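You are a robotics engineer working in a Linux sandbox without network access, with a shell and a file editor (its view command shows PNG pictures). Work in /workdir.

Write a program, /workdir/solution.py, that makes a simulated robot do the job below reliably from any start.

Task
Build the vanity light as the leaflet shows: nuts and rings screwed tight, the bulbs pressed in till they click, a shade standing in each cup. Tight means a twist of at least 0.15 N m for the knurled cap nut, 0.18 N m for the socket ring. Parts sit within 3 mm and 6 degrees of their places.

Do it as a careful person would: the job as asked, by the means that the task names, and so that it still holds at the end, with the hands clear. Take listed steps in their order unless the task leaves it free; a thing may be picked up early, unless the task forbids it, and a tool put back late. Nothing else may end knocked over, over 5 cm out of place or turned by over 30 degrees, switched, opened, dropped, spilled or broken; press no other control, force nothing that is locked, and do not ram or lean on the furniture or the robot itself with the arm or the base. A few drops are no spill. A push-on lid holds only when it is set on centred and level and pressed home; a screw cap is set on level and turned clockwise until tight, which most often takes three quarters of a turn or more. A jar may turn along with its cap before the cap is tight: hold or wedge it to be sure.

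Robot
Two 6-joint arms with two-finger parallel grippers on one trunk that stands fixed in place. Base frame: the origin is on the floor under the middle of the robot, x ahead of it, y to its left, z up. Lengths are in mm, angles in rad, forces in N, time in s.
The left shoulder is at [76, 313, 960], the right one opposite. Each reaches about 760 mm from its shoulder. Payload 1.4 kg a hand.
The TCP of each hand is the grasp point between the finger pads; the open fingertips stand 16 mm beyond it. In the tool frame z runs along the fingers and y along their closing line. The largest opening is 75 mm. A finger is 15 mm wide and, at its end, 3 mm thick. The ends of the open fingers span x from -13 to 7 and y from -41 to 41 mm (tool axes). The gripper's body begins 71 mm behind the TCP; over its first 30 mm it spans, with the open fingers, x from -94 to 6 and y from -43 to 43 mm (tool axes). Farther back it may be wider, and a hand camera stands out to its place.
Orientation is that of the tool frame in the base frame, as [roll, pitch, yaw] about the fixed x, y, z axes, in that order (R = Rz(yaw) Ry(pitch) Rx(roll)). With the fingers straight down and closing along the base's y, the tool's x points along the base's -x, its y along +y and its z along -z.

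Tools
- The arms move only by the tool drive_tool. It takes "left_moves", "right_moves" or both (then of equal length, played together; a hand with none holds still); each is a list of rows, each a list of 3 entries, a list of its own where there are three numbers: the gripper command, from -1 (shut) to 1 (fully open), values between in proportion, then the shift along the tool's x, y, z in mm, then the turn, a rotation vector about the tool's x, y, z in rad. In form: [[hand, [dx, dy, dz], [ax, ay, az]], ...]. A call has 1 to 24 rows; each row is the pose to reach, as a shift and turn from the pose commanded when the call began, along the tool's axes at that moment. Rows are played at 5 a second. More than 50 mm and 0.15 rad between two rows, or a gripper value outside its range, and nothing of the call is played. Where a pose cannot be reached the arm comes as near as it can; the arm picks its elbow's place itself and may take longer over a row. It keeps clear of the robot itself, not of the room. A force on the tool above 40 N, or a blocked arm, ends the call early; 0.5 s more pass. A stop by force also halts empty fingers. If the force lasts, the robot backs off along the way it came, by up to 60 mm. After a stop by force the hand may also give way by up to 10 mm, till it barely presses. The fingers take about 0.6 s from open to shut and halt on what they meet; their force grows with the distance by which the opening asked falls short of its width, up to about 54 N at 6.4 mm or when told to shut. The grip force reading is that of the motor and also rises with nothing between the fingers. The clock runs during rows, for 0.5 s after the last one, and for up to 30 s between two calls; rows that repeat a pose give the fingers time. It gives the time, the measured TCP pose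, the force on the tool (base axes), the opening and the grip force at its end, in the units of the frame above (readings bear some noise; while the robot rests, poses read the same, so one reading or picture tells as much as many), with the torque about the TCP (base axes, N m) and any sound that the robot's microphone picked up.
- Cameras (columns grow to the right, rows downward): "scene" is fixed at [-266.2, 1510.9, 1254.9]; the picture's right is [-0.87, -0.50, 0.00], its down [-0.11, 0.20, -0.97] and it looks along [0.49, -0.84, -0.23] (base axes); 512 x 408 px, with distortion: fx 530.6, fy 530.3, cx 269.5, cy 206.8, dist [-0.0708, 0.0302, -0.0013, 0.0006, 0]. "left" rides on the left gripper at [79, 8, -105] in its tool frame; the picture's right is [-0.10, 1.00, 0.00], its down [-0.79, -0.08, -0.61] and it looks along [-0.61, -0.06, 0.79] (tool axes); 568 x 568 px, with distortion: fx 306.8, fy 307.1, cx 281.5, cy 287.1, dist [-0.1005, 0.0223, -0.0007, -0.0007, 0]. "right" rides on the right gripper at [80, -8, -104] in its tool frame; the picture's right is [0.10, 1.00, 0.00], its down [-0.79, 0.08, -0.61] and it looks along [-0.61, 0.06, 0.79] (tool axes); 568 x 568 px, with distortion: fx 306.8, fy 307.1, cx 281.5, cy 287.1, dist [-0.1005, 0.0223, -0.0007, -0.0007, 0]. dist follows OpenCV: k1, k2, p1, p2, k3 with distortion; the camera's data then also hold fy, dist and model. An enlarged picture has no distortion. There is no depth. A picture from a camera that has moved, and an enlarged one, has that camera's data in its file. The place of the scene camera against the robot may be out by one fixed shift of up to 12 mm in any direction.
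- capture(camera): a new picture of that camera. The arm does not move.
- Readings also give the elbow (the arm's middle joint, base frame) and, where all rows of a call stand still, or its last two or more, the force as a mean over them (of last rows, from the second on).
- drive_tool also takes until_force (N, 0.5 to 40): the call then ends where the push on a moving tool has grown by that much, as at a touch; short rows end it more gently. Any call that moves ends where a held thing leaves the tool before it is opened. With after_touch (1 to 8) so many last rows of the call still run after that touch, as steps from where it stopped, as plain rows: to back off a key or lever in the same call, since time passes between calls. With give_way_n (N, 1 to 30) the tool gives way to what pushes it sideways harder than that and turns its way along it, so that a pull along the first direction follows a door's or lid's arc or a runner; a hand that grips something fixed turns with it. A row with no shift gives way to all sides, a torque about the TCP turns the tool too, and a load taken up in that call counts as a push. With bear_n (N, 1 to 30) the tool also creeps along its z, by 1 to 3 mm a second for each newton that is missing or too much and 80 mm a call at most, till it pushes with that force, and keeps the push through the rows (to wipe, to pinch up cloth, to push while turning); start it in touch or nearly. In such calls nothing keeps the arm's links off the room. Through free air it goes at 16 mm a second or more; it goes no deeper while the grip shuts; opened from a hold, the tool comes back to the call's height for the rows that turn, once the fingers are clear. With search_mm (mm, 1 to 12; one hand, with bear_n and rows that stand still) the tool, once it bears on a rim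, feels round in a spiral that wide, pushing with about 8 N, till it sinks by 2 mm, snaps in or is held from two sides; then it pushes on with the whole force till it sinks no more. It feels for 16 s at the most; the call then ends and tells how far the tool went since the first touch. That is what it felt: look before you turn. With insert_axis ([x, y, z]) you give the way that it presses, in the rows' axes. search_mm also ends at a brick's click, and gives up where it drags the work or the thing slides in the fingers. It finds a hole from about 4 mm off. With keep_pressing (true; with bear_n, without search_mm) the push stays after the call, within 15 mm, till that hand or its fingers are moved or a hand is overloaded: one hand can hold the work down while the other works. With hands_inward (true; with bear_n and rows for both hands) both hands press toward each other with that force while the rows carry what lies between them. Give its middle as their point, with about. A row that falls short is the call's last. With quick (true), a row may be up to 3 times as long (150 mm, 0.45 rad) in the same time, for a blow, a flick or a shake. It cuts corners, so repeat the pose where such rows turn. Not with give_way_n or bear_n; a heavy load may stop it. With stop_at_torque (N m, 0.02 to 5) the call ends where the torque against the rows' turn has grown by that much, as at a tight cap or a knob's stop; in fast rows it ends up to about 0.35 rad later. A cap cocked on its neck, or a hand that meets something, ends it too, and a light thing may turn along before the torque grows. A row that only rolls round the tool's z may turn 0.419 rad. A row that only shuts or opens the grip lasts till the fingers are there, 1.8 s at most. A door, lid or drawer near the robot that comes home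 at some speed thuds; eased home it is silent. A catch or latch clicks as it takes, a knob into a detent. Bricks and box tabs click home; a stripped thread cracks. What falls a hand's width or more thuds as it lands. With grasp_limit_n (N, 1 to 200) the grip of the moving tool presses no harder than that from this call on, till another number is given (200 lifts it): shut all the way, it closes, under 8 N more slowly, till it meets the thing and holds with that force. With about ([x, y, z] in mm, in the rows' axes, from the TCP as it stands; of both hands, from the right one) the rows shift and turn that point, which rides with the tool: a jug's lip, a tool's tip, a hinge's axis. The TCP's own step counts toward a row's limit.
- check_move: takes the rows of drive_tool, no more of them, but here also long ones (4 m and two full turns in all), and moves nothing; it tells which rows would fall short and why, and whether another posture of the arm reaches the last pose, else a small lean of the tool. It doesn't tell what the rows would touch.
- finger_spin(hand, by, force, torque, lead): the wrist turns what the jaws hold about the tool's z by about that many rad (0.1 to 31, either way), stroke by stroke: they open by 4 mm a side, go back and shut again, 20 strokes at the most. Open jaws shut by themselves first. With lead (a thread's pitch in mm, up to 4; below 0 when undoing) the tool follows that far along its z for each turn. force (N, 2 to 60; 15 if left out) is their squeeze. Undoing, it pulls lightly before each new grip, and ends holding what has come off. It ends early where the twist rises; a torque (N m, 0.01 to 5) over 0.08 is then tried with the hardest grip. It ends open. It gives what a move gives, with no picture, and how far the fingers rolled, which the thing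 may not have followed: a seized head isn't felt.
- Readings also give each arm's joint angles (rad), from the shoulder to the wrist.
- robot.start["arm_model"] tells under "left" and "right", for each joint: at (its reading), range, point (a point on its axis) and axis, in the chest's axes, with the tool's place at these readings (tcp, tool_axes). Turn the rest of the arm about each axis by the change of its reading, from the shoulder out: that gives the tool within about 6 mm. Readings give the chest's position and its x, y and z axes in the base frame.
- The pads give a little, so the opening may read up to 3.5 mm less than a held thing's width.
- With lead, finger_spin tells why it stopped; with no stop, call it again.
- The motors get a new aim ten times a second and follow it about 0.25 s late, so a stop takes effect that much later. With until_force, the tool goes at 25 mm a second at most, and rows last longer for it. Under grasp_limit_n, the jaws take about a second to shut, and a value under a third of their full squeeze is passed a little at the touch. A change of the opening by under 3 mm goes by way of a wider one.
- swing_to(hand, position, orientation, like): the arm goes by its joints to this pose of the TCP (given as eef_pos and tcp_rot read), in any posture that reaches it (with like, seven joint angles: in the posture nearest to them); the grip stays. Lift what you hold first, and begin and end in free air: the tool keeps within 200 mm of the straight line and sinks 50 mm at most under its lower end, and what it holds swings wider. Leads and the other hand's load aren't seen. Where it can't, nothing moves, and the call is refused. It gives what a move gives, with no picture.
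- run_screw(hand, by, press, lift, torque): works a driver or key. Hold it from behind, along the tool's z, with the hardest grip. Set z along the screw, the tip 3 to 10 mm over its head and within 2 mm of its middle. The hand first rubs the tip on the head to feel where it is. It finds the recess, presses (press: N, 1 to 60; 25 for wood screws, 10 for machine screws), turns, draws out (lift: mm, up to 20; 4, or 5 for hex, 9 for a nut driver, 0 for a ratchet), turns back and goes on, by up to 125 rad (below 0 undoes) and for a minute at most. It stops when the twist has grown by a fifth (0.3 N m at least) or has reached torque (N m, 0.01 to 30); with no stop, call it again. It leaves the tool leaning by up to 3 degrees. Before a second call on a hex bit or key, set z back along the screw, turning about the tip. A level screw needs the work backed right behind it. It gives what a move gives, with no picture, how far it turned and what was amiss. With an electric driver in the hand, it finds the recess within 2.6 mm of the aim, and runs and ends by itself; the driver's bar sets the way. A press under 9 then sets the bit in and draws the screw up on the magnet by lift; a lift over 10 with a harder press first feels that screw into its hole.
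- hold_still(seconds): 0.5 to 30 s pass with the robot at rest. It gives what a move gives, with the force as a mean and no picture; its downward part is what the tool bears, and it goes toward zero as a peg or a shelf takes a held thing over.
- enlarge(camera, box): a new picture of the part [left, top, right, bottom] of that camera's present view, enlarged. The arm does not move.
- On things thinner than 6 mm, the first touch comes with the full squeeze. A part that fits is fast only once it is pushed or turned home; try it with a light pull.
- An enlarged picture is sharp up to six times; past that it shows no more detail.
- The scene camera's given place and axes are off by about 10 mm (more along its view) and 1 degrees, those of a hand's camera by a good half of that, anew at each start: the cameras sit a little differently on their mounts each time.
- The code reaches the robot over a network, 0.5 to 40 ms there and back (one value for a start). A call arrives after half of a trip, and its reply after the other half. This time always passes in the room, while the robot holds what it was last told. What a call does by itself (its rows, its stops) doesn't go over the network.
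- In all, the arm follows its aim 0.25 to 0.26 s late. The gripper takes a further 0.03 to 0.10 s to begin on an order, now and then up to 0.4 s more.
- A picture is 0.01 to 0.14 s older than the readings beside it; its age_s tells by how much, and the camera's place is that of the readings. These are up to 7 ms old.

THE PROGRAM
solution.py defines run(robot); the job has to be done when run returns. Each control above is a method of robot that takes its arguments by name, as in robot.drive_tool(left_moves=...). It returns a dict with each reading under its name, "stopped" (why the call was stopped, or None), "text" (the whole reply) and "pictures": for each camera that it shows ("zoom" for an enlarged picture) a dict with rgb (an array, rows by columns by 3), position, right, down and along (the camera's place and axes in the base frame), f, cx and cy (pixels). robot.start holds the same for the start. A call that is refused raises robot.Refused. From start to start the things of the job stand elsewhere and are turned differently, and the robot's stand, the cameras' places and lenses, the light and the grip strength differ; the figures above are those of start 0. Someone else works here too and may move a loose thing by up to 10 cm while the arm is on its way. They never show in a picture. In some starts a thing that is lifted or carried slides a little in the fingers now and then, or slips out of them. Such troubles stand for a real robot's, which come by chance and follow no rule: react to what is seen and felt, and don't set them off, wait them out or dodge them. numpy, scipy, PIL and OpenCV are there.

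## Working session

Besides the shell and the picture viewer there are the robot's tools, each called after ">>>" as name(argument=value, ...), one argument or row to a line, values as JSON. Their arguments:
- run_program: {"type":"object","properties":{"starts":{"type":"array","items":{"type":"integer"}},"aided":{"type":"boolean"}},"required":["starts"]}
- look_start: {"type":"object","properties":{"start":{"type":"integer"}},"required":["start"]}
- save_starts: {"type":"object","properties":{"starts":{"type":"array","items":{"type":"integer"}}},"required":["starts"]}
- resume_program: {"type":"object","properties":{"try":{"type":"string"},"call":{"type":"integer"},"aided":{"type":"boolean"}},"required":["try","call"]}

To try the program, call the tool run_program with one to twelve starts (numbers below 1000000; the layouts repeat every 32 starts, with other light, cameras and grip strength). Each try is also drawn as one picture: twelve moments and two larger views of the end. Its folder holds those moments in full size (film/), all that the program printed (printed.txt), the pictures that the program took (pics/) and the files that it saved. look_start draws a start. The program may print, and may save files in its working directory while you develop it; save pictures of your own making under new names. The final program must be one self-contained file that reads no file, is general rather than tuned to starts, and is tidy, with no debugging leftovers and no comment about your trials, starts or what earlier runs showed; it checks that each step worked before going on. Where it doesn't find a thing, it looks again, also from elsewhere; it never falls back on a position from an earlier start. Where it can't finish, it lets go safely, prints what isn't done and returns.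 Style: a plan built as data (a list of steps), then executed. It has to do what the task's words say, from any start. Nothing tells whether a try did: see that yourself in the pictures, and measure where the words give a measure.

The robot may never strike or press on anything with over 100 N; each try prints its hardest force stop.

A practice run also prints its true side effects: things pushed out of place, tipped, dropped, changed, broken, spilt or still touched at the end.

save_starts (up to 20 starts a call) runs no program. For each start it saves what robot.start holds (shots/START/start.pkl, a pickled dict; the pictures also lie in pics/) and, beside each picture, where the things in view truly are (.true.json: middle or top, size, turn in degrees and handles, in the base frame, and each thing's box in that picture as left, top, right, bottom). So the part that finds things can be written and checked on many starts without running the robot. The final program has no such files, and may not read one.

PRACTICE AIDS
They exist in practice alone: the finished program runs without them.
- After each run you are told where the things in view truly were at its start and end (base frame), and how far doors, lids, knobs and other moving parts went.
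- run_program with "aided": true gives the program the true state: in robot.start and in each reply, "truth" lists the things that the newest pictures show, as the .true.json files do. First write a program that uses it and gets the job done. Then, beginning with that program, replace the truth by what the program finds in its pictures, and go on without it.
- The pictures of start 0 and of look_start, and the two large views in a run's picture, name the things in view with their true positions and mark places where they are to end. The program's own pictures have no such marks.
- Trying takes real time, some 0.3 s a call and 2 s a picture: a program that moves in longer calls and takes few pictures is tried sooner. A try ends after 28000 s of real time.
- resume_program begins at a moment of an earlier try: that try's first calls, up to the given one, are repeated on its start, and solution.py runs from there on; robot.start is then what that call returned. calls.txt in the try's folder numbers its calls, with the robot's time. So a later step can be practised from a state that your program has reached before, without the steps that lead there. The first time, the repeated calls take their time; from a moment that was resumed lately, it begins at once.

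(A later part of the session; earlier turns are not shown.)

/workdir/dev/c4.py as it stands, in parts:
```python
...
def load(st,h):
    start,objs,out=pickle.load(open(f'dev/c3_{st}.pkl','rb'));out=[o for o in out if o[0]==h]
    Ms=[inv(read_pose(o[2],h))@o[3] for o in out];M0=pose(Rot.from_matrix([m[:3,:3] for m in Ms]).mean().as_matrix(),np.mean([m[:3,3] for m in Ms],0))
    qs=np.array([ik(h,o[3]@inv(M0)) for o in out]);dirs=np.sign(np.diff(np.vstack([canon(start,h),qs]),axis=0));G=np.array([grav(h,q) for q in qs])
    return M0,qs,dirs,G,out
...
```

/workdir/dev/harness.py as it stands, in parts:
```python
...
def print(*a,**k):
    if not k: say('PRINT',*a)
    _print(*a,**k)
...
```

```bash
cd /workdir; grep -v -E '^ *[0-9]+ +[0-9.]+ +(mv|see) ' runs/021_start4/log.txt | cut -c1-200
```

```text
   0    0.0 take_stock 
   0    0.0 find_base 
  40   63.0   >> missing []
  40   63.0 scene ['base(542,-77,740)', 'bar(330,-78,740)', 'shade(504,-323,740)', 'cup(456,212,739)', 'shade(424,-346,740)', 'cup(562,166,739)', 'shade(700,-379,740)', 'cup(320,211,740)', 'sleeve(414
  40   63.0 STEP 0 put on the bar at +0 mm
  40   63.0 CHECKPOINT step 0 cpu 24
  40   63.0 fetch bar 0.0
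  40   63.0   >> choice right 3.41 34.38 [25.34 -0.   19.66]
  40   63.0 pick right bar(330,-78,740) 
  41   83.1 check_around right 
  47   88.6   >> grasp [ 0.64  1.55  1.43  0.16 -0.05  0.15]
  48   89.9   grip r (0, 50) 55.50 45.70
  52   94.5 enter right 
  56  105.0   >> swept 1.80 [ 1.12 -1.99 -5.   -0.47  0.49 -0.23]
  58  106.1   >> entered [-0.05  0.43 -4.76 -0.32  0.53  0.11]
  58  106.1 lower right 
  59  109.4   >> lowered 0.00 [-0.76  1.49  5.73]
  60  114.5   >> lowered 0.00 [-0.06  1.44  5.28]
  61  119.6   >> lowered 0.00 [-0.22  1.1   5.31]
  62  124.8 TROUBLE in lower the bar is stuck on its way down
  62  124.8 PRINT put on the bar at +0 mm: the bar is stuck on its way down
  62  124.8 withdraw right
  63  128.9 set_down right
  68  135.5 let_go right  40.0
  70  137.1   grip r (72.0,) 72.50 0.00
  72  142.9 withdraw left
  73  143.6   grip l (88.9,) 74.90 0.00
  73  143.6 take_stock 
 110  204.3   >> missing []
 110  204.3 scene ['base(540,-77,740)', 'bar(274,-51,740)', 'shade(502,-323,740)', 'cup(454,212,739)', 'shade(422,-346,740)', 'cup(560,166,739)', 'shade(698,-379,739)', 'cup(318,209,740)', 'sleeve(411
 110  204.3 fetch bar 0.0
 110  204.3   >> choice right 3.09 22.92 [ 4.04 -0.9  15.98]
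 110  204.3 pick right bar(274,-51,740) 
 111  212.5 check_around right 
 117  218.3   >> grasp [ 2.69  0.61  1.79  0.45 -0.18 -0.15]
 118  219.6   grip r (0, 50) 55.80 44.70
 122  224.6 enter right 
 126  235.3   >> swept 1.80 [ 0.5  -2.86 -4.66 -0.61  0.1  -0.4 ]
 128  236.5   >> entered [-0.51  0.57 -4.46 -0.03  0.14  0.12]
 128  236.5 lower right 
 129  239.6   >> lowered 4.00 [ 1.19  0.73  4.6 ]
 129  239.6 let_go right  74.300000000
 131  241.3   grip r (72.0,) 71.80 0.00
 132  243.6 check_seat right bar(540,-77,769) 
 133  243.6   >> seat [ 0.58 -0.62  0.06]
 133  243.6 STEP 1 put on the nut at -55 mm
 133  243.6 CHECKPOINT step 1 cpu 42
 133  243.6 fetch nut -55.0
 133  243.6   >> choice left 0.65 42.97 [-6.09  1.07 19.48]
 133  243.6 pick left nut(627,180,739) 
 135  252.3 check_around left 
 141  258.0   >> grasp [ 0.11 -2.15 -1.99 -0.06  0.14 -0.04]
 142  259.5   grip l (0, 35) 21.70 31.90
 143  261.7   TEXT drive_tool stopped in row 6 (left hand): the held thing left the tool; the commanded pose is now the measured one stopped in row 6 (left hand): the held thing left the tool; the com
 143  261.7 TROUBLE in follow the left hand lost its hold
 143  261.7 PRINT put on the nut at -55 mm: the left hand lost its hold
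 143  261.7 withdraw left
 144  262.7   grip l (14.0,) 13.90 0.00
 146  268.9 withdraw right
 147  269.7   grip r (85.8,) 74.60 0.10
 147  269.7 take_stock 
 184  333.9   >> missing []
 184  333.9 scene ['base(541,-77,740)', 'bar(540,-77,769)', 'shade(503,-323,740)', 'cup(454,212,739)', 'shade(422,-346,740)', 'cup(561,166,739)', 'shade(698,-379,739)', 'cup(318,209,740)', 'sleeve(412
 184  333.9 fetch nut -55.0
 184  333.9   >> choice left 0.42 42.97 [-6.09  1.07 19.48]
 184  333.9 pick left nut(629,190,739) 
 186  354.8 check_around left 
 192  360.4   >> grasp [-0.82 -0.93 -3.61 -0.19  0.38  0.06]
 193  361.7   grip l (0, 35) 21.70 32.10
 198  367.0 enter left 
 202  378.0   >> swept 1.80 [-2.09 -1.03 -0.95  0.18  0.52 -0.24]
 204  379.1   >> entered [ 2.71  0.62 -2.5  -0.13 -0.06  0.4 ]
 204  379.1 lower left 
 205  380.6   >> lowered 0.00 [ 1.81 -1.92  2.24]
 205  380.6 let_go left  16.9
 207  382.2   grip l (38.8,) 38.40 0.10
 208  383.7 check_seat left nut(541,-22,784) 
 209  383.7   >> seat [ 1.07 -0.28  0.83]
 209  383.7 STEP 2 screw tight the nut at -55 mm
 209  383.7 CHECKPOINT step 2 cpu 73
 214  398.5   >> stroke right 1.28 0.07 [-0.35  0.01 -0.94]
 215  402.8   TEXT drive_tool stopped in row 13 (right hand): the held thing left the tool; the commanded pose is now the measured one stopped in row 13 (right hand): the held thing left the tool; the
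 215  402.8   >> turned 1.28 inf 19.30 0.00
 215  402.8 tighten right  22.8 0.07
 216  403.5   TEXT drive_tool stopped in row 1 (right hand): the held thing left the tool; the commanded pose is now the measured one stopped in row 1 (right hand): the held thing left the tool; the c
 216  403.5 TROUBLE in follow the right hand lost its hold
 216  403.5 PRINT screw tight the nut at -55 mm: the right hand lost its hold
 216  403.5 withdraw right
 217  404.4   grip r (33.3,) 33.30 0.00
 219  411.5 withdraw left
 220  412.5   grip l (52.4,) 52.60 0.00
 220  412.5 take_stock 
 257  476.3   >> missing []
 257  476.3 scene ['base(541,-77,740)', 'bar(540,-77,769)', 'nut(541,-22,785)', 'shade(503,-322,740)', 'cup(454,212,739)', 'shade(423,-346,740)', 'cup(561,166,739)', 'shade(699,-379,739)', 'cup(318,20
 261  488.2   >> stroke right 1.28 0.04 [-0.34  0.01 -0.94]
 263  494.2   >> turned 1.28 0.03 22.10 27.60
 265  500.9   >> turned 2.56 0.02 22.30 26.90
 267  507.0   >> turned 3.84 0.09 21.70 27.30
 269  513.5   >> turned 5.12 0.04 21.50 27.50
 271  519.5   >> turned 6.40 0.06 21.50 28.10
 273  526.0   >> turned 7.68 0.05 21.40 22.10
 275  532.2   >> turned 8.96 0.04 21.50 27.40
 277  538.7   >> turned 10.24 0.06 22.00 28.90
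 279  545.3   >> turned 11.52 0.07 22.00 27.80
 281  551.8   >> turned 12.80 0.08 22.00 27.20
 283  558.0   >> turned 14.08 0.03 21.90 27.30
 285  564.5   >> turned 15.36 0.04 21.90 27.20
 287  570.9   >> turned 16.64 0.06 21.90 27.20
 289  577.5   >> turned 17.92 0.03 21.30 21.80
 291  583.7   >> turned 19.20 0.07 21.50 22.60
 293  590.2   >> turned 20.48 0.07 21.90 28.30
 295  596.6   >> turned 21.76 0.07 21.80 27.40
 297  603.1   >> turned 23.04 0.05 22.10 27.90
 299  609.8   >> turned 24.32 0.07 22.10 28.40
 301  616.4   >> turned 25.60 0.06 22.10 27.20
 303  623.0   >> turned 26.88 0.05 21.90 27.10
 305  629.5   >> turned 28.16 0.03 21.90 27.10
 307  635.9   >> turned 29.44 0.03 21.90 27.10
 308  637.4   TEXT drive_tool stopped in row 4 (right hand): the force on the tool passed its limit at 40 N (the readings are from after the stop); the commanded pose is now the measured one stops so 
 308  637.4 PRINT screw tight the nut at -55 mm: the right arm was stopped: stopped in row 4 (right hand): the force on the tool passed its limit at 40 N (the readings are from after the stop); the co
```

View /workdir/runs/021_start2/film.png

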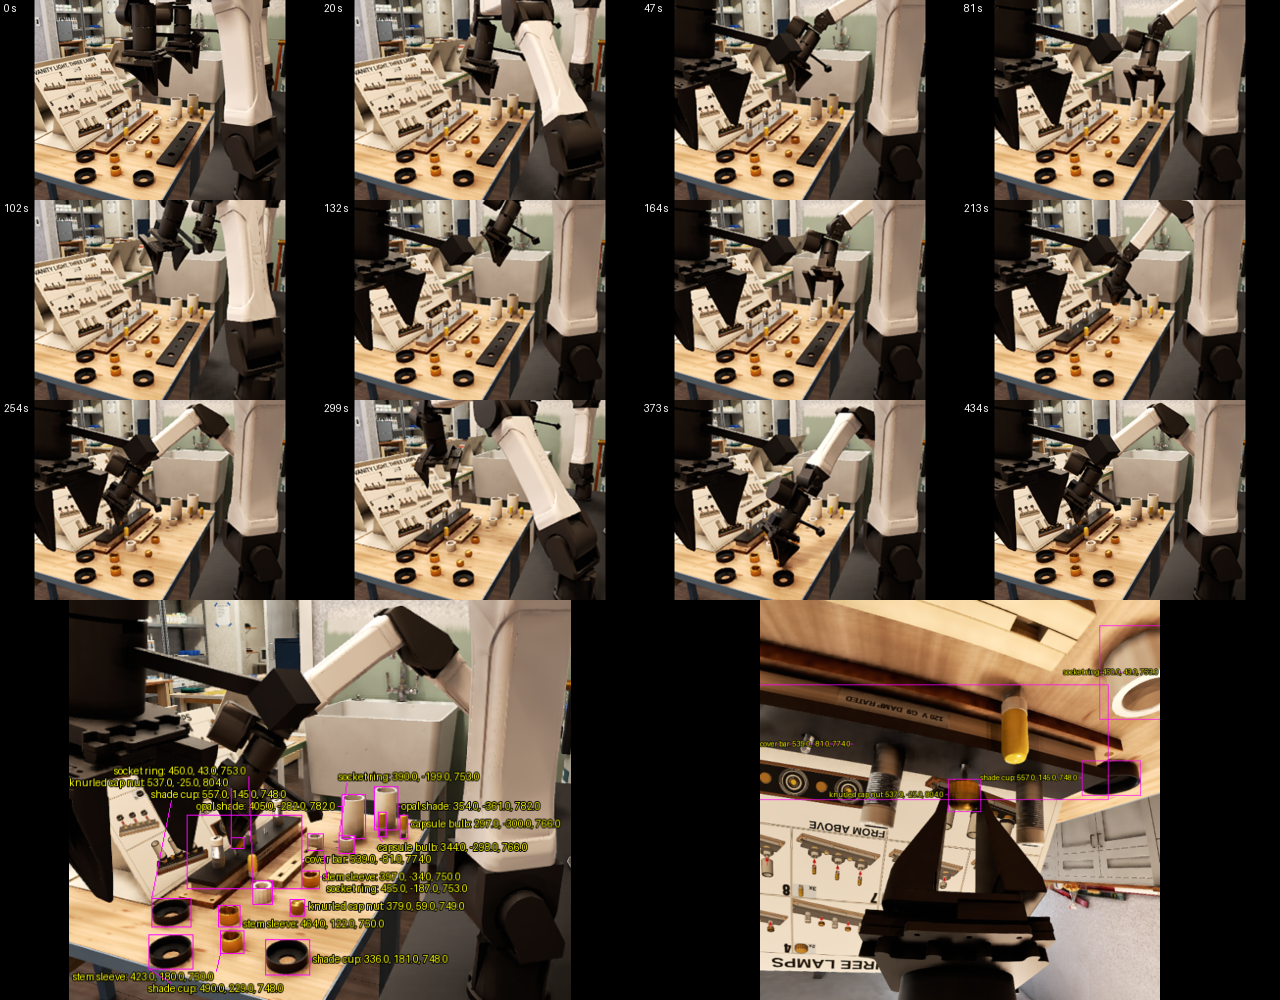

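```bash
cd /workdir; W=230 dev/lg 21 2 113 156; cat dev/ov.py
```

```text
 113 195.0 see r wide bas0.58 bar0.66
 113 195.0 >> seat [-0.14 -0.77 0.56]
 113 195.0 STEP 1 put on the nut at -55 mm
 113 195.0 CHECKPOINT step 1 cpu 36
 113 195.0 fetch nut -55.0
 113 195.0 >> choice right 0.40 34.38 [-4.63 2.67 20.16]
 113 195.0 pick right nut(510,-298,739) 
 114 201.0 mv r 21 at [507 -294 892] asked [-180 -530 807 -605 -911 -1768] err [4 -0 -4 2 3 -2] [1 2.2 1.2] lag [-8 -27 17 -17 -14 -9] F [5.2 0.5 0.3] w 38.80
 114 201.0 check_around right 
 115 201.0 see r wide bas0.69 sha0.94 sha0.62 nut0.68
 116 202.9 mv r 4 at [504 -295 799] asked [-3 166 156 -319 -3 1] err [2 -0 8 -8 2 3] [-1.3 1.1 -1.5] lag [-7 21 5 -7 -13 8] F [0.9 1.1 1.9] w 38.80
 117 202.9 see r zoom nut0.63
 118 205.0 mv r 5 at [507 -295 765] asked [-4 85 25 -127 -4 -0] err [3 1 -0 2 4 -1] [-0.6 1.8 -0.7] lag [-7 20 13 -17 -15 1] F [0.2 0.5 2.1] w 38.80
 119 205.0 see r zoom nut0.64
 121 210.0 mv r 3 at [506 -295 759] asked [0 15 0 0 0 0] err [3 2 -0 -0 -1 -2] [-0.3 1.2 -0.8] lag [-3 19 -3 0 1 2] F [-3.5 -1.1 1.7] w 38.80
 121 210.0 >> grasp [-0.43 -2.14 0.67 -0.08 0.14 -0.28]
 122 211.3 grip r (0 35) 22.10 34.60
 123 213.1 mv r 4 at [507 -296 801] asked [-0 -103 -27 130 0 0] err [1 -0 -6 7 -1 -1] [0.8 0.5 1.2] lag [-1 -28 -14 7 -0 1] F [-0.1 -0.7 -3.2] w 22.00
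 124 213.1 see r zoom nut0.50
 125 216.7 mv r 12 at [531 -31 823] asked [472 253 -568 257 111 201] err [6 5 5 4 2 -2] [-4.6 1.7 -4.6] lag [-2 15 7 -21 8 13] F [0.3 0.9 0.9] w 22.00
 126 216.7 see r wide bas0.60
 127 216.7 see r zoom bas0.70 nut0.48
 127 216.7 enter right 
 128 218.8 mv r 4 at [536 -31 816] asked [-3 -3 56 -96 -11 4] err [1 1 -4 4 4 2] [-0.2 1 0.4] lag [-5 -29 16 -21 -16 9] F [6.5 4.2 -1.1] w 22.00
 129 218.8 see r zoom bas0.67 nut0.57
 131 227.7 >> swept 1.80 [-1.34 -1.18 -1.37 -0.16 0.19 -0.02]
 132 228.8 mv r 1 at [535 -32 808] asked [0 9 0 -14 0 -0] err [2 -8 0 3 2 1] [-0.1 1.3 3.7] lag [-2 27 -4 -20 -2 -1] F [-4.6 -2.1 1.7] w 22.00
 133 228.8 see r zoom bas0.58 nut0.58
 133 228.8 >> entered [0.36 0.68 -0.86 0.21 -0.54 0.12]
 134 230.6 mv r 3 at [534 -33 813] asked [0 -13 -10 23 -0 -0] err [0 8 -2 3 -0 -0] [-1 -0.4 -3.6] lag [-0 -36 -17 10 -0 0] F [0.2 -0.2 -4.3] w 22.00
 135 231.9 mv r 2 at [537 -32 815] asked [-2 -2 -3 -5 1 -1] err [-1 3 -3 -1 -1 -2] [0.9 0 -0.4] lag [-4 -31 -17 -16 11 -9] F [0.8 -0.4 -3.3] w 22.00
 136 231.9 see r zoom bas0.77 nut0.59
 138 240.8 >> swept 2.50 [-0.98 -1.95 -2.14 -0.16 0.42 -0.5 ]
 139 241.9 mv r 1 at [533 -31 808] asked [2 8 0 -13 0 3] err [4 -7 -1 6 1 -1] [-1.2 2 3.1] lag [1 26 -3 -23 -1 12] F [-3.1 -2.8 2.1] w 22.00
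 140 241.9 see r zoom bas0.51 nut0.56
 140 241.9 >> entered [0.23 0.33 -1.32 -0.06 -0.27 -0.23]
 141 243.7 mv r 3 at [533 -33 814] asked [0 -13 -10 23 -0 -0] err [-1 7 -5 10 1 -1] [-0.9 -1.1 -2.7] lag [1 -35 -14 3 -1 1] F [0.7 0.3 -3.1] w 22.00
 142 245.3 mv r 3 at [534 -33 812] asked [-1 -7 12 -24 5 4] err [-3 4 4 -0 7 3] [-1.3 -1.4 -3.7] lag [-2 -33 8 -17 4 8] F [5.0 4.4 -2.2] w 22.00
 143 245.3 see r zoom bas0.60 nut0.51
 145 254.2 >> swept 3.50 [-0.04 -1.83 -1.7 -0.14 -0.02 -0.07]
 146 255.4 mv r 1 at [536 -29 809] asked [2 8 0 -9 2 -1] err [3 -7 0 -8 4 -1] [1.1 3.6 4.4] lag [1 27 -4 -9 7 -10] F [-0.5 -0.8 1.5] w 22.00
 147 255.4 see r zoom bas0.81 nut0.55
 147 255.4 >> entered [2.44 1.91 -0.1 0.51 -0.85 0.06]
 148 257.2 mv r 3 at [536 -31 815] asked [-0 -13 -10 23 0 0] err [0 6 -2 -1 -1 1] [0 -0.2 -2.6] lag [-0 -35 -18 14 1 -1] F [1.9 0.0 -3.6] w 22.00
 149 258.5 mv r 2 at [534 -35 811] asked [-1 -3 1 5 1 -1] err [-4 3 12 -5 4 -2] [-2 -3 -5.2] lag [-1 -31 -0 18 7 -9] F [5.2 3.1 -2.3] w 22.00
 150 258.5 see r zoom bas0.58 nut0.58
 152 267.4 >> swept 4.50 [1.82 0.1 -1.69 0.45 -0.53 0.16]
 153 268.6 mv r 1 at [536 -31 808] asked [2 6 0 3 -2 -0] err [1 -4 -0 -5 0 -0] [1.2 1.7 2.9] lag [3 24 -4 18 -12 0] F [-2.4 -1.7 1.8] w 22.00
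 154 268.6 see r zoom bas0.62 nut0.54
 154 268.6 >> entered [2.23 0.23 -1.97 0.33 -0.81 0.11]
 155 270.5 mv r 3 at [535 -33 813] asked [-0 -13 -10 23 0 0] err [-1 8 -6 10 2 -0] [-1.2 -0.9 -3.3] lag [1 -37 -14 2 -2 0] F [1.0 0.2 -4.1] w 22.00
 155 270.5 TROUBLE in enter the nut did not go on
 155 270.5 PRINT put on the nut at -55 mm: the nut did not go on
 155 270.5 withdraw right
 156 272.8 mv r 8 at [534 -35 903] asked [-1 -101 -196 297 1 1] err [-3 -8 18 -11 3 5] [-0.8 -2.1 -1.3] lag [-1 -21 -38 24 7 6] F [-1.2 -1.2 -2.4] w 22.00
 156 272.8 set_down right
import sys,glob,cv2,numpy as np
# usage: ov.py run:call,call ... [cols=N] [size=N]
ims=[];cols=3;size=400
for a in sys.argv[1:]:
    if a.startswith('cols='): cols=int(a[5:]);continue
    if a.startswith('size='): size=int(a[5:]);continue
    run,calls=a.split(':');d=glob.glob(f'/workdir/runs/{run.split("/")[0].zfill(3)}_start{run.split("/")[1]}')[0]
    for c in calls.split(','):
        f=glob.glob(f'{d}/ov/{int(c):04d}*.jpg')
        if not f: print('no',a,c);continue
        ims.append((cv2.imread(f[0]),run+':'+c))
M=np.zeros((-(-len(ims)//cols)*size,cols*size,3),np.uint8)
for k,(im,t) in enumerate(ims):
    s=size/max(im.shape[:2]);im=cv2.resize(im,None,fx=s,fy=s,interpolation=cv2.INTER_AREA)[:size,:size];cv2.putText(im,t,(4,14),0,.5,(255,0,255),1)
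    r,c=divmod(k,cols);M[r*size:r*size+im.shape[0],c*size:c*size+im.shape[1]]=im
cv2.imwrite('/workdir/view/m.png',M)
```

```bash
cd /workdir; python3 dev/ov.py 21/2:127,129,133,140,147,154 cols=3 size=420; cat dev/src/b_shapes.py | sed -n 1,254p
```

```text
# --------------------------------------------------------------------------
# Shapes: solids for clearance and for what hides what, edges for the cameras
# --------------------------------------------------------------------------

SKIN = 0.4  # an edge point is not hidden by the solid that it lies on
CIRCLE = about(UP, np.linspace(0, 2 * np.pi, 32, endpoint=False))[:, :2, 0]


class Tube:
    """An upright cylinder, hollow if it has a bore."""

    def __init__(self, radius, low, high, bore=-np.inf, at=(0, 0)):
        self.radius, self.low, self.high, self.bore, self.at = radius, low, high, bore, np.array(at)
        self.corners = np.array([(*spoke, z) for spoke in radius * CIRCLE[::2] + at for z in (low, high)])

    def distance(self, points):
        radial = length(points[..., :2] - self.at)
        side = np.maximum(radial - self.radius, self.bore - radial)
        end = np.maximum(points[..., 2] - self.high, self.low - points[..., 2])
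        return np.hypot(np.maximum(side, 0), np.maximum(end, 0)) + np.minimum(np.maximum(side, end), 0)

    def hides(self, points, eye):
        sight = eye - points + 1e-9
        ends = (np.array([[self.low + SKIN], [self.high - SKIN]]) - points[:, 2]) / sight[:, 2]
        enter, leave = np.maximum(ends.min(0), 0), np.minimum(ends.max(0), 1)
        start, way = points[:, :2] - self.at, sight[:, :2]
        nearest = np.clip(-(start * way).sum(1) / (way * way).sum(1), enter, leave)
        radial = length(start + np.array([enter, leave, nearest])[..., None] * way)
        return (enter < leave) & (radial[2] < self.radius - SKIN) & (radial.max(0) > self.bore + SKIN)


class Hull:
    """The convex solid around some corners."""

    def __init__(self, corners):
        planes = np.unique(ConvexHull(corners).equations.round(5) + 0.0, axis=0)
        self.normals, self.offsets, self.corners = planes[:, :3], planes[:, 3], np.array(corners)

    def distance(self, points):
        outside = points @ self.normals.T + self.offsets
        return length(np.maximum(outside, 0)) + np.minimum(outside.max(-1), 0)

    def hides(self, points, eye):
        closing = (eye - points) @ self.normals.T + 1e-9
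        crossing = -(points @ self.normals.T + self.offsets + SKIN) / closing
        return np.where(closing < 0, crossing, 0).max(1).clip(0) < np.where(closing > 0, crossing, 1).min(1).clip(None, 1)


def corners_of(low, high):
    return np.stack(np.meshgrid(*zip(low, high), indexing='ij'), -1).reshape(8, 3).astype(float)


class Shape:
    """A body made of solids, with sample points on the edges that it shows."""

    def __init__(self):
        self.solids = []
        self.points = np.zeros((0, 3))
        self.tangents = np.zeros((0, 3))
        self.walls = np.zeros((0, 4))  # points on the axes of round walls, and their radii
        self.domes = []

    def edge(self, points, tangents):
        self.points = np.vstack([self.points, points])
        self.tangents = np.vstack([self.tangents, np.broadcast_to(tangents, points.shape)])
        return self

    def line(self, start, end, count):
        way = np.subtract(end, start, dtype=float)
        return self.edge(start + np.outer((np.arange(count) + 0.5) / count, way), unit(way))

    def circle(self, radius, z, x=0, count=32):
        spokes = about(UP, (np.arange(count) + 0.5) * 2 * np.pi / count)
        return self.edge(spokes[..., 0] * radius + [x, 0, z], spokes[..., 1])

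    def wall(self, radius, low, high, x=0, count=10):
        heights = low + (high - low) * (np.arange(count) + 0.5) / count
        self.walls = np.vstack([self.walls, [(x, 0, z, radius) for z in heights]])
        return self

    def dome(self, radius, low, rise):
        self.domes.append((low * UP, np.array([radius, radius, rise])))
        return self.solid(Tube(radius * 0.7, low - 1, low + rise * 0.72))

    def solid(self, solid):
        self.solids.append(solid)
        return self

    def tube(self, radius, bore, height):
        self.circle(radius, height).circle(bore, height).circle(radius, 0).wall(radius, 0, height)
        return self.solid(Tube(radius, 0, height, bore))

    def box(self, half_x, half_y, low, high, counts):
        corners = corners_of((-half_x, -half_y, low), (half_x, half_y, high))
        for step, count in zip((4, 2, 1), counts):
            for i in range(8):
                if not i & step:
                    self.line(corners[i], corners[i + step], count)
        return self.solid(Hull(corners))

    def edges(self, eye):
        """Points and tangents of the edges and outlines, as seen from the eye."""
        centres, radius = self.walls[:, :3], self.walls[:, 3:]
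        sight = eye - centres
        half_angle = np.arccos(np.minimum(radius[:, 0] / length(sight[:, :2]), 1))
        points, tangents = [self.points], [self.tangents]
        for side in (1, -1):
            angle = np.arctan2(sight[:, 1], sight[:, 0]) + side * half_angle
            points.append(centres + radius * np.c_[np.cos(angle), np.sin(angle), 0 * angle])
            tangents.append(0 * centres + UP)
        for centre, radii in self.domes:
            sight = (eye - centre) / radii
            first = unit(np.cross(sight, UP))
            spokes = CIRCLE @ [first, unit(np.cross(sight, first))]
            rim = sight / (sight @ sight) + spokes * np.sqrt(max(1 - 1 / (sight @ sight), 0))
            points.append((centre + rim * radii)[rim[:, 2] > 0])
            tangents.append(unit(np.cross(sight, spokes) * radii)[rim[:, 2] > 0])
        return np.vstack(points), np.vstack(tangents)

    def skin(self):
        """Points all over the shape's outside."""
        return np.vstack([self.points] + [self.edges(1e4 * way)[0][len(self.points):] for way in (AHEAD, LEFT)])

    def bounds(self):
        """Middle and radius of a ball around the shape."""
        skin = self.skin()
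        middle = (skin.min(0) + skin.max(0)) / 2
        return middle, length(np.vstack([skin] + [solid.corners for solid in self.solids]) - middle).max()

    def distance(self, points):
        return np.min([solid.distance(points) for solid in self.solids], 0)

    def hides(self, points, eye):
        return np.any([solid.hides(points, eye) for solid in self.solids], 0)


SOCKETS, STUDS = (-110.0, 0.0, 110.0), (-55.0, 55.0)
PAN_TOP, STUD_TOP, SOCKET_TOP = 29.1, 49.5, 91.4
BAR_THICKNESS, SLEEVE_HEIGHT, CUP_FLOOR, TONGUE = 8.8, 19.7, 3.8, 12.3


def base_shape():
    base = Shape().box(182, 34, 0, 11.4, (36, 10, 2)).box(159.7, 24.45, 11.4, PAN_TOP, (36, 8, 3))
    for x in SOCKETS:
        base.solid(Tube(10.45, PAN_TOP, SOCKET_TOP, at=(x, 0)))
        base.wall(10.4, PAN_TOP, 57, x, 8).wall(10.45, 81, SOCKET_TOP, x, 6)
        base.circle(10.45, SOCKET_TOP, x).circle(10.45, 81, x, 20)
        for side in (-1, 1):
            base.line((x - 6.2, side * 2.7, SOCKET_TOP), (x + 6.2, side * 2.7, SOCKET_TOP), 4)
            base.line((x + side * 6.2, -2.7, SOCKET_TOP), (x + side * 6.2, 2.7, SOCKET_TOP), 2)
    for x in STUDS:
        base.solid(Tube(2.85, PAN_TOP, STUD_TOP, at=(x, 0))).wall(2.85, PAN_TOP, STUD_TOP, x, 8)
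    return base


def bar_shape():
    bar = Shape().box(165, 28, 0, BAR_THICKNESS, (36, 10, 2))
    for x in SOCKETS:
        bar.circle(11.2, BAR_THICKNESS, x)
    for x in STUDS:
        bar.circle(3.8, BAR_THICKNESS, x, 10)
    return bar


def bulb_shape():
    bulb = Shape().box(6.3, 2.2, 0, TONGUE, (6, 3, 7)).solid(Tube(7.8, TONGUE, 45.9))
    bulb.circle(7.86, TONGUE, count=20).circle(7.7, 21, count=20).wall(7.86, TONGUE, 21, count=4)
    return bulb.wall(7.64, 21, 45.9).dome(7.64, 45.9, 7.4)


def table_shape():
    """The table top; its origin is the middle of the near edge."""
    table = Shape().solid(Hull(corners_of((0, -340, -45), (900, 340, 0))))
    return table.line((0, -330, 0), (0, 330, 0), 120).line((0, 340, 0), (500, 340, 0), 30).line(
        (0, -340, 0), (500, -340, 0), 30)


def leaflet_shape(side):
    """One half of the leaflet on its stand; its origin is the lower corner."""
    profile = [(0, 0), (150, 280), (450, 280), (450, 0)]
    half = Shape().solid(Hull([(x, y, z) for x, z in profile for y in (0, -side * 240)]))
    return half.line((0, 0, 0), (107, 0, 200), 40).line((0, 0, 1), (0, -side * 80, 1), 24)


def fingers_shape():
    """The outline of the open fingers as their own camera sees it, in tool axes."""
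    fingers = Shape()
    corners = np.array([(-36.2, 0, -26), (-16, 0, 4.6), (-5.5, 0, 16), (7, 0, 16), (7, 2.3, 16), (7, 7.1, -10.6), (7, 13.3, -26)])
    for side in (-1, 1):
        outline = (corners + 37.5 * LEFT) * [1, side, 1]
        for start, end, count in zip(outline, outline[1:], (14, 6, 4, 1, 16, 8)):
            fingers.line(start, end, count)
    return fingers.solid(Tube(1, -80, -79))


SHAPES = {
    'fingers': fingers_shape(),
    'base': base_shape(),
    'table': table_shape(),
    'left leaflet': leaflet_shape(1),
    'right leaflet': leaflet_shape(-1),
    'rack': Shape().box(78, 14.9, 0, 12.8, (24, 8, 3)),
    'bar': bar_shape(),
    'nut': Shape().circle(9.9, 0).circle(11.15, 1.5).wall(11.3, 1.5, 14.1).solid(Tube(11.3, 1.5, 14.1)).dome(10.7, 14.1, 5.2),
    'sleeve': Shape().tube(14.9, 11.26, SLEEVE_HEIGHT),
    'cup': Shape().tube(28.45, 26.3, 15.85).circle(11.3, CUP_FLOOR).solid(Tube(28, 0, CUP_FLOOR, 11.3)),
    'ring': Shape().tube(16.15, 10.83, 25.6),
    'bulb': bulb_shape(),
    'shade': Shape().tube(24.54, 20.8, 84.6),
}
FOOT_RADIUS = {'nut': 11.4, 'sleeve': 14.9, 'cup': 28.5, 'ring': 16.2, 'bulb': 7.9, 'shade': 24.6}
BOUNDS = {kind: shape.bounds() for kind, shape in SHAPES.items()}

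# A finger in tool axes, level by level: z, x of its back edge, thickness.
FINGER = np.array([(16, -5, 3), (11, -10, 3.6), (5, -15, 4.8), (-2, -22, 6.6), (-10, -29, 9), (-19, -37, 12),
                   (-29, -45, 16), (-40, -59, 21), (-52, -88, 25), (-64, -95, 25)], float)
FINGER_FRONT = 7.0
PINCH = np.array([-1.0, 0.0, 8.0])  # where the axis of a held part crosses the pads
FULL_OPENING = 75.0


def hand_balls():
    """Balls that fill a hand: x, y, z, radius, and the side of the finger they move with."""
    balls = []
    for z, back, thickness in FINGER:
        along = np.linspace(back, FINGER_FRONT, int((FINGER_FRONT - back) / 14) + 3)
        for side in (-1, 1):
            balls += [(x, side * thickness, z, 0, side) for x in along]
            balls += [(x, 0, z, 0, side) for x in (back, FINGER_FRONT)]
    balls += [(x, y, -83, 15, 0) for x in np.linspace(-82, -6, 5) for y in np.linspace(-31, 31, 4)]
    balls += [(-44, 0, z, 35, 0) for z in (-110, -140, -170)]
    balls += [(x, 0, -112, 7, 0) for x in (0, 15, 30, 45, 60)]
    return np.array(balls + [(81, 0, -108, 20, 0)], float)


HAND_BALLS = hand_balls()
SPARE_ROOM = np.clip(-HAND_BALLS[:, 2] / 25, 0, 3)  # the hand is known best at its fingertips


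def hand_shape(opening):
    """The solids of a hand that can block a camera's view."""
    hand = Shape().solid(Hull(corners_of((-97, -46, -100), (9, 46, -62)))).solid(Tube(36, -240, -90, at=(-44, 0)))
    for side in (-1, 1):
        hand.solid(Hull([(x, side * (opening / 2 + y), z + 1.5) for z, back, thickness in FINGER[[0, 7, 9]]
                         for x in (back - 2, FINGER_FRONT + 2) for y in (0.5, thickness + 2)]))
    return hand


# Balls along the forearm and wrist: their shares of the six joints' points, and the radius.
LINK_BALLS = np.array([(0, 0, 1 - share, share, 0, 0, 42) for share in np.linspace(0, 1, 6)]
                      + [(0, 0, 0, 0.5, 0.5, 0, 45), (0, 0, 0, 0, 1, 0, 45)])
BULKY_HAND = np.array([(-44, 0, -135, 55), (-75, 0, -65, 80), (-20, 0, -60, 75), (-5, 0, -5, 60), (75, 0, -105, 40)])
```

View /workdir/view/m.png

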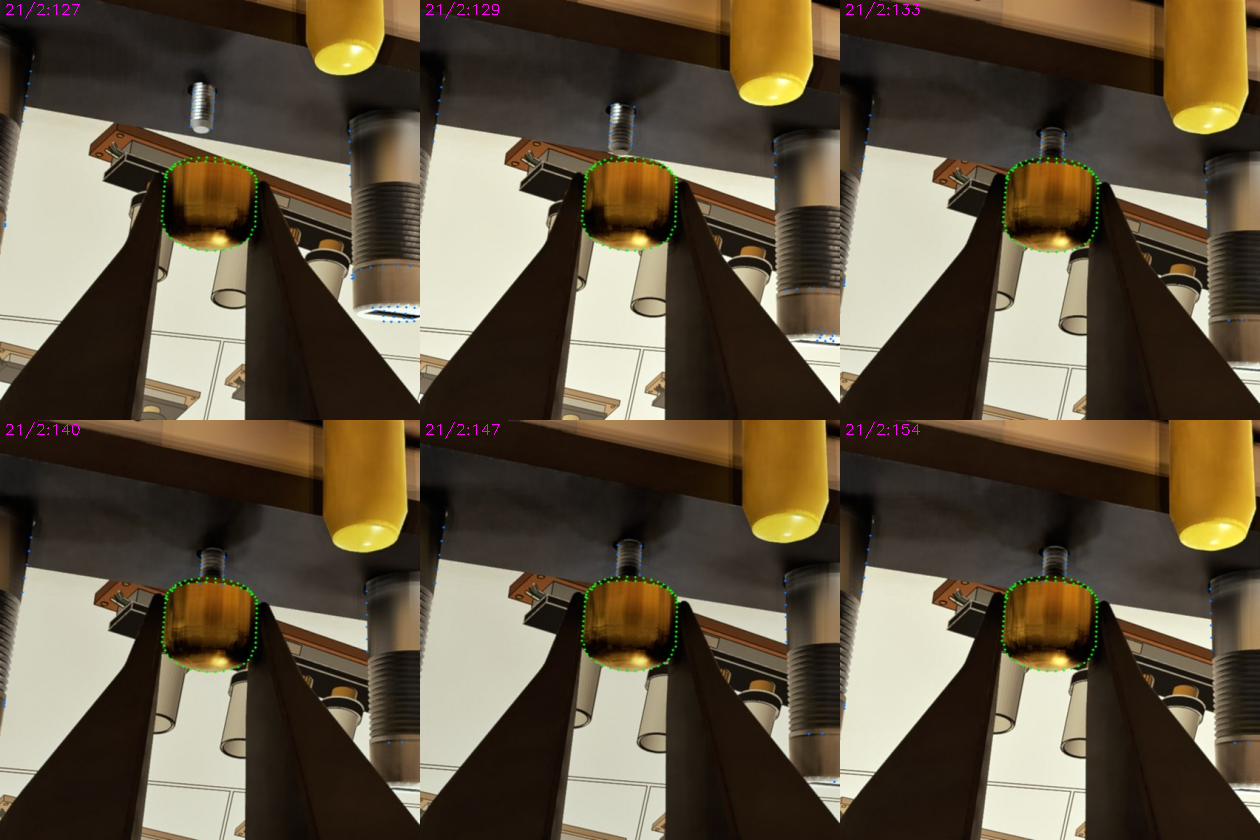

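```bash
cd /workdir; cat dev/x3.py | head -40; cat dev/ed.py; ls runs/021_start2 runs/021_start2/cp; cat dev/src/c_vision.py
```

```text
def truth_of(name,near):
    ts=[t for t in DEV.get('truth',[]) if name in t['name']]
    if not ts: return None
    t=min(ts,key=lambda t:length(np.subtract(t['centre'],near)));return [v for k,v in t.items() if k not in('name','box','size')]
def state(w,arm,axis,tag):
    T=inverse(axis)@arm.pose()@pose(PINCH);r=arm.reply
    say(tag,T[:3,3].round(1),'head %.1f'%np.degrees(np.arctan2(-T[0,1],T[1,1])),'lag',((arm.aim-arm.joints)*1e3).round(0),'F',r[arm.side+'_contact_force'],'Tz',r[arm.side+'_wrist_torque'][2],'w',arm.opening,r[arm.side+'_finger_force'])
def stroke(arm,tools,op,shut):
    q=arm.solve(tools);n=len(q)
    aims=arm.aims(list(q[-2::-1])+list(q[1:]))
    rows=[arm.aim]+aims[:n-1]+[aims[n-2]]*2+aims[n-1:]+aims[-1:]
    arm.drive(rows,[op]*(n+1)+[shut]*(n+1),grasp_limit_n=200)
def sub(f,a,b):
    f=f if '/' in f else __import__('glob').glob(f'/workdir/dev/src/{f}_*.py')[0]
    s=open(f).read();assert s.count(a)==1,(f,a,s.count(a));open(f,'w').write(s.replace(a,b))
def between(f,a,b,new):
    f=f if '/' in f else __import__('glob').glob(f'/workdir/dev/src/{f}_*.py')[0]
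    s=open(f).read();assert s.count(a)==1,(f,a,s.count(a));i=s.index(a);j=s.index(b,i+len(a)) if b else len(s);open(f,'w').write(s[:i]+new+s[j:])
runs/021_start2:
calls.txt
cp
film
film.png
log.txt
ov
pics
printed.txt
solution.py

runs/021_start2/cp:
113.pkl
40.pkl


# --------------------------------------------------------------------------
# Pictures: fitting a known shape to the edges in one view
# --------------------------------------------------------------------------

Outline = namedtuple('Outline', 'points pixels normals motion')
Sighting = namedtuple('Sighting', 'pose information gradient quality count')


class View:
    """A picture of an arm's camera."""

    def __init__(self, picture, arm):
        self.arm = arm
        self.rgb = np.asarray(picture['rgb'], np.uint8)
        self.size = np.array(self.rgb.shape[1::-1])
        self.focal = np.array([picture['f'], picture.get('fy', picture['f'])])
        self.centre = np.array([picture['cx'], picture['cy']])
        self.distortion = np.array(picture.get('dist', np.zeros(5)), float)
        self.fields = {}

    def project(self, points):
        """Pixels of points given in the camera's axes."""
        depth = np.maximum(points[..., 2], 1)
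        x, y = points[..., 0] / depth, points[..., 1] / depth
        k1, k2, p1, p2, _ = self.distortion
        square = np.minimum(x * x + y * y, 3)
        gain = 1 + square * (k1 + k2 * square)
        bent = [x * gain + 2 * p1 * x * y + p2 * (square + 2 * x * x),
                y * gain + 2 * p2 * x * y + p1 * (square + 2 * y * y)]
        return np.stack(bent, -1) * self.focal + self.centre

    def contains(self, points, margin=5):
        pixels = self.project(points)
        return (points[..., 2] > 25) & ((pixels > margin) & (pixels < self.size - 1 - margin)).all(-1)

    def indices(self, pixels):
        column, row = np.moveaxis(np.clip(pixels + 0.5, 0, self.size - 1).astype(int), -1, 0)
        return row, column

    def yellow(self, points):
        """How much more green than blue the picture has at these points."""
        colours = np.log(self.rgb[self.indices(self.project(points))] + 10.0)
        return colours[..., 1] - colours[..., 2]

    def field(self, blur):
        """Edge direction at each pixel as a double angle; clear edges have length 127."""
        level = max(0, round(2 * np.log2(blur)))
        if level not in self.fields:
            blur = 2 ** (level / 2)
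            image = cv2.GaussianBlur(self.rgb.astype(np.float32), (0, 0), blur) * np.float32(blur / 8)
            across, down = cv2.Sobel(image, -1, 1, 0), cv2.Sobel(image, -1, 0, 1)
            xx, xy, yy = (np.einsum('ijk,ijk->ij', a, b) for a, b in ((across, across), (across, down), (down, down)))
            self.fields[level] = (np.dstack([xx - yy, 2 * xy]) * (127 / (xx + yy + 50))[..., None]).astype(np.int8)
        return self.fields[level]

    def agreement(self, pixels, normals, blur):
        """From -1 to 1: how well the picture's edges run across these normals."""
        found = self.field(blur)[self.indices(pixels)]
        x, y = normals[..., 0], normals[..., 1]
        return (found[..., 0] * (x * x - y * y) + found[..., 1] * (2 * x * y)) / 127

    def nearest_edges(self, outline, reach):
        """Offset along each normal to the likeliest edge, and that edge's contrast."""
        steps = np.arange(-reach - 2.5, reach + 2.51, 0.5)
        normals = outline.normals[:, None]
        probes = outline.pixels[:, None] + steps[:, None] * normals
        profile = np.mean([cv2.remap(self.rgb, np.float32(probes + side * normals[..., ::-1] * [-1, 1]), None,
                                     cv2.INTER_LINEAR, borderMode=cv2.BORDER_REPLICATE)
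                           for side in (-1.5, -0.5, 0.5, 1.5)], 0)
        profile = cv2.GaussianBlur(profile, (7, 1), 1.4)[:, 3:-3]
        slope = length(profile[:, 2:] - profile[:, :-2])
        middle, steps = slope[:, 1:-1], steps[5:-5]
        peaks = (middle >= slope[:, :-2]) & (middle > slope[:, 2:])
        merit = peaks * middle / (middle + 15) * np.exp(-0.5 * (steps / (0.6 * reach)) ** 2)
        rows, best = np.arange(len(merit)), merit.argmax(1)
        before, peak, after = (slope[rows, best + i] for i in range(3))
        offsets = steps[best] + 0.25 * (before - after) / np.minimum(before - 2 * peak + after, -1e-6)
        found = merit[rows, best] > 0
        return np.where(found, offsets, 0), peak * found

    def outline(self, shape, seen, blockers):
        """The visible edges of a shape whose pose in the camera's axes is `seen`.

        `motion` tells how far each edge moves along its normal for a twist of the shape.
        """
        eye = inverse(seen)[:3, 3]
        points, tangents = shape.edges(eye)
        shown = self.contains(carry(seen, points))
        points, tangents = points[shown], tangents[shown]
        shown = ~shape.hides(points, eye)
        for other, from_camera in blockers:
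            shown &= ~other.hides(carry(from_camera @ seen, points), from_camera[:3, 3])
        points, tangents = points[shown], tangents[shown]
        pixels = self.project(carry(seen, points))
        slopes = np.stack([self.project(carry(seen, points + 0.01 * axis)) - pixels for axis in np.eye(3)], -1) / 0.01
        normals = unit(np.einsum('nij,nj->ni', slopes, tangents))[:, ::-1] * [-1, 1]
        shift = np.einsum('ni,nij->nj', normals, slopes)
        return Outline(points, pixels, normals, np.c_[shift, np.cross(points, shift)])


FEWEST_EDGES = 16


def search_coarsely(view, shape, seen, spread, blockers, budget):
    """Tries ever finer grids of poses within three times the spread's columns."""
    while True:
        outline = view.outline(shape, seen, blockers)
        if len(outline.points) < FEWEST_EDGES:
            return seen
        spread = spread @ np.linalg.svd(outline.motion @ spread, full_matrices=False)[2].T
        sizes = np.percentile(np.abs(outline.motion @ spread), 92, axis=0) + 1e-9
        if sizes.max() < 1:
            return seen
        step = 2.0
        while np.prod(2 * np.round(3 * sizes / step) + 1) > budget:
            step *= 1.15
        counts = np.round(3 * sizes / step)
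        grid = np.stack(np.meshgrid(*[np.arange(-n, n + 1) for n in counts]), -1).reshape(-1, 6) * step / sizes
        grid = grid[length(grid) < 3.6]
        few = slice(None, None, len(outline.points) // 130 + 1)
        trials = seen @ twisted(grid @ spread.T)
        merit = np.concatenate([
            view.agreement(view.project(carry(some, outline.points[few])), outline.normals[few], step / 2).mean(1)
            for some in np.array_split(trials, len(trials) // 1000 + 1)])
        seen = trials[np.argmax(merit - 0.006 * length(grid) ** 2)]
        spread = spread * np.minimum(0.7, 0.33 * step / sizes)


def track(view, shape, expected, covariance, blockers, budget=5000):
    """The pose near the expected one that fits the picture best; None if too little shows."""
    covariance = covariance + 1e-10 * np.eye(6)
    seen = search_coarsely(view, shape, expected, np.linalg.cholesky(covariance), blockers, budget)
    for reach in (4, 3, 3, 2, 2):
        outline = view.outline(shape, seen, blockers)
        count = len(outline.points)
        if count < FEWEST_EDGES:
            return None
        offsets, contrast = view.nearest_edges(outline, reach)
        noise = 0.3 + 0.06 * np.median(length(outline.motion[:, :3]))
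        trust = contrast / (contrast + 12) / noise ** 2 / np.sqrt(count)
        pull = twist_of(inverse(seen) @ expected)
        step = np.zeros(6)
        for _ in range(4):
            weights = trust / (1 + ((offsets - outline.motion @ step) / (noise + reach / 8)) ** 2)
            information = outline.motion.T @ (outline.motion * weights[:, None])
            gradient = outline.motion.T @ (weights * offsets)
            step = np.linalg.solve(np.eye(6) + covariance @ information, covariance @ gradient + pull)
        seen = seen @ twisted(step)
    missed = offsets - outline.motion @ step
    on_edge = view.agreement(outline.pixels + offsets[:, None] * outline.normals, outline.normals, 1)
    quality = np.mean(on_edge * (np.abs(missed) < 0.5 + 2 * noise) * (contrast > 0))
    return Sighting(seen, information, gradient - information @ step, quality, count)
```

```bash
cd /workdir; ls shots/2/pics shots/2; python3 - <<'E'
import json,glob
f=sorted(glob.glob('/workdir/shots/2/**/*.true.json',recursive=True))[0]
d=json.load(open(f));print(json.dumps(d)[:900])
E
cat dev/x9.py; cat dev/x8.py | head -60
```

```text
shots/2:
pics
start.pkl

shots/2/pics:
000_left.json
000_left.png
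000_left.true.json
000_right.json
000_right.png
000_right.true.json
000_scene.json
000_scene.png
000_scene.true.json
{"time_s": 0.0, "things": [{"name": "cover bar", "centre": [311.0, -72.0, 744.0], "size": [330.0, 56.0, 9.0], "yaw": -90.0, "tilt": 0, "foot_top_z": [740.0, 749.0], "box": [-17, 111, 262, 194]}, {"name": "stem sleeve", "centre": [464.0, 122.0, 750.0], "size": [30.0, 30.0, 20.0], "yaw": -61.0, "tilt": 0, "foot_top_z": [740.0, 760.0], "box": [281, 246, 304, 271]}, {"name": "shade cup", "centre": [336.0, 181.0, 748.0], "size": [58.0, 58.0, 16.0], "yaw": -73.0, "tilt": 0, "foot_top_z": [740.0, 756.0], "box": [314, 131, 368, 188]}, {"name": "opal shade", "centre": [354.0, -361.0, 782.0], "size": [49.0, 49.0, 85.0], "yaw": 110.0, "tilt": 0, "foot_top_z": [740.0, 825.0]}, {"name": "stem sleeve", "centre": [423.0, 180.0, 750.0], "size": [30.0, 30.0, 20.0], "yaw": 51.0, "tilt": 0, "foot_top_z": [740.0, 760.0], "box": [324, 215, 350, 243]}, {"name": "shade cup", "centre": [490.0, 229.0, 748.0], "s
@guarded
def run(robot):
    w,e=begin(robot,'/workdir/runs/017_start2/cp/104.pkl');s=w.scene;arm=e['arm'];mouth=e['mouth'];p=arm.held
    rng=np.random.default_rng(1);q0=arm.joints.copy()
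    for name,sc,end,n,hold,mask in [('a',1.6,.6,12,1,[1,0,0,1,1,1]),('b',2.4,.8,12,1,[1,0,0,1,1,1]),('c',3.2,1,12,1,[1,0,0,1,1,1]),('d',1.8,.6,14,2,[1,0,0,1,1,1]),('e',1.6,.6,12,1,[1,1,-1,1,1,1]),('f',2.2,.8,12,1,[1,1,-1,1,1,1])]:
        E=[];mask=np.array(mask)
        for k in range(6):
            q=np.where(mask,q0+rng.normal(0,1,6)*[.002,.003,.003,.007,.008,.008],arm.joints)
            amp=np.linspace(sc,end,n)*(-1)**(np.arange(n)//hold)
            c=q+arm.lead(q,0);t=DEV['t']
            aims=np.vstack([c+np.outer(amp,FRICTION_LAG*mask),c])
            r=arm.robot.drive_tool(**{arm.side+'_moves':arm.rows(aims,[0]*len(aims))},quick=True);arm.note(r);arm.aim=c
            E.append(np.r_[(arm.joints-q)*1e3,(arm.pose()-arm.pose(q))[:3,3]])
        E=np.array(E);say(name,'dt %.1f'%(DEV['t']-t),'mean',E.mean(0).round(1),'sd',E.std(0).round(1))
@guarded
def run(robot):
    w,e=begin(robot,'/workdir/runs/017_start2/cp/104.pkl');s=w.scene;arm=e['arm'];mouth=e['mouth'];p=arm.held
    for kw in (dict(reach=2.5),dict(reach=2.5,push=2,zig=1.5),dict(reach=2.5,push=.3)):
      for k,d in enumerate([(1,0),(3,0),(1,2),(-1,0),(1,-2)]):
        m=mouth@pose([*d,0]);m=shifted(mouth,np.array([-d[1],d[0],0]));arm.glide(w.over(arm,m,5),10)
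        w.sweep(arm,m,**kw);say('RESULT',kw,d,off(w,p,mouth)[:3])
        arm.glide(raised(arm.pose(),8-w.height_over(p,mouth)),10)
      w.inspect(arm,p,1)
```

```bash
cd /workdir; W=330 dev/lg 21 4 209 217; W=400 dev/lg 21 4 305 310;  sed -n '212,218p;305,310p' runs/021_start4/calls.txt | cut -c1-200
```

```text
 209 383.7 see l zoom bas0.46 nut0.54
 209 383.7 >> seat [1.07 -0.28 0.83]
 209 383.7 STEP 2 screw tight the nut at -55 mm
 209 383.7 CHECKPOINT step 2 cpu 73
 210 389.0 mv l 19 at [301 449 1024] asked [1170 -776 171 1196 -292 -735] err [-4 -11 -1 -1 0 -1] [0.2 -0.9 3.2] lag [8 -16 -18 16 -11 -10] F [0.2 -1.4 -2.4] w 38.40
 211 393.2 mv r 17 at [542 -19 846] asked [1041 1173 -1158 -140 102 52] err [9 18 -55 17 0 9] [2 6.8 5.6] lag [-5 3 36 -32 11 2] F [-5.9 -2.3 0.5] w 33.10
 212 393.2 see r zoom bas0.74 nut0.80
 213 395.6 mv r 6 at [541 -21 803] asked [-10 -39 257 -197 -1 -9] err [7 1 -12 -0 -1 7] [1 4.4 2.8] lag [-11 20 25 -15 -10 -18] F [0.0 0.6 1.7] w 33.10
 214 398.5 mv r 11 at [539 -19 805] asked [36 19 -29 38 -423 -1270] err [2 -8 -2 -5 6 18] [1.5 2.5 4.9] lag [3 29 -17 20 -17 -29] F [-8.7 -6.5 -0.2] w 33.10
 214 398.5 >> stroke right 1.28 0.07 [-0.35 0.01 -0.94]
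 215 402.8 TEXT drive_tool stopped in row 13 (right hand): the held thing left the tool; the commanded pose is now the measured one stopped in row 13 (right hand): the held thing left the tool; the commanded pose is now the measured one
 215 402.8 >> turned 1.28 inf 19.30 0.00
 215 402.8 tighten right 22.8 0.07
 216 403.5 TEXT drive_tool stopped in row 1 (right hand): the held thing left the tool; the commanded pose is now the measured one stopped in row 1 (right hand): the held thing left the tool; the commanded pose is now the measured one
 216 403.5 TROUBLE in follow the right hand lost its hold
 216 403.5 PRINT screw tight the nut at -55 mm: the right hand lost its hold
 216 403.5 withdraw right
 217 404.4 grip r (33.3,) 33.30 0.00
 305 629.5 >> turned 28.16 0.03 21.90 27.10
 307 635.9 >> turned 29.44 0.03 21.90 27.10
 308 637.4 TEXT drive_tool stopped in row 4 (right hand): the force on the tool passed its limit at 40 N (the readings are from after the stop); the commanded pose is now the measured one stops so far: 1 the hardest at 40 N | stopped in row 4 (right hand): the force on the tool passed its limit at 40 N (the readings are from after the stop); the commanded pose is now the measured one
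 308 637.4 PRINT screw tight the nut at -55 mm: the right arm was stopped: stopped in row 4 (right hand): the force on the tool passed its limit at 40 N (the readings are from after the stop); the commanded pose is now the measured one
212 393.2 s enlarge
213 395.6 s drive_tool
214 398.5 s drive_tool
215 402.8 s drive_tool
216 403.5 s drive_tool
217 404.4 s drive_tool
218 407.1 s drive_tool
305 629.5 s drive_tool
306 633.0 s drive_tool
307 635.9 s drive_tool
308 637.4 s drive_tool
```

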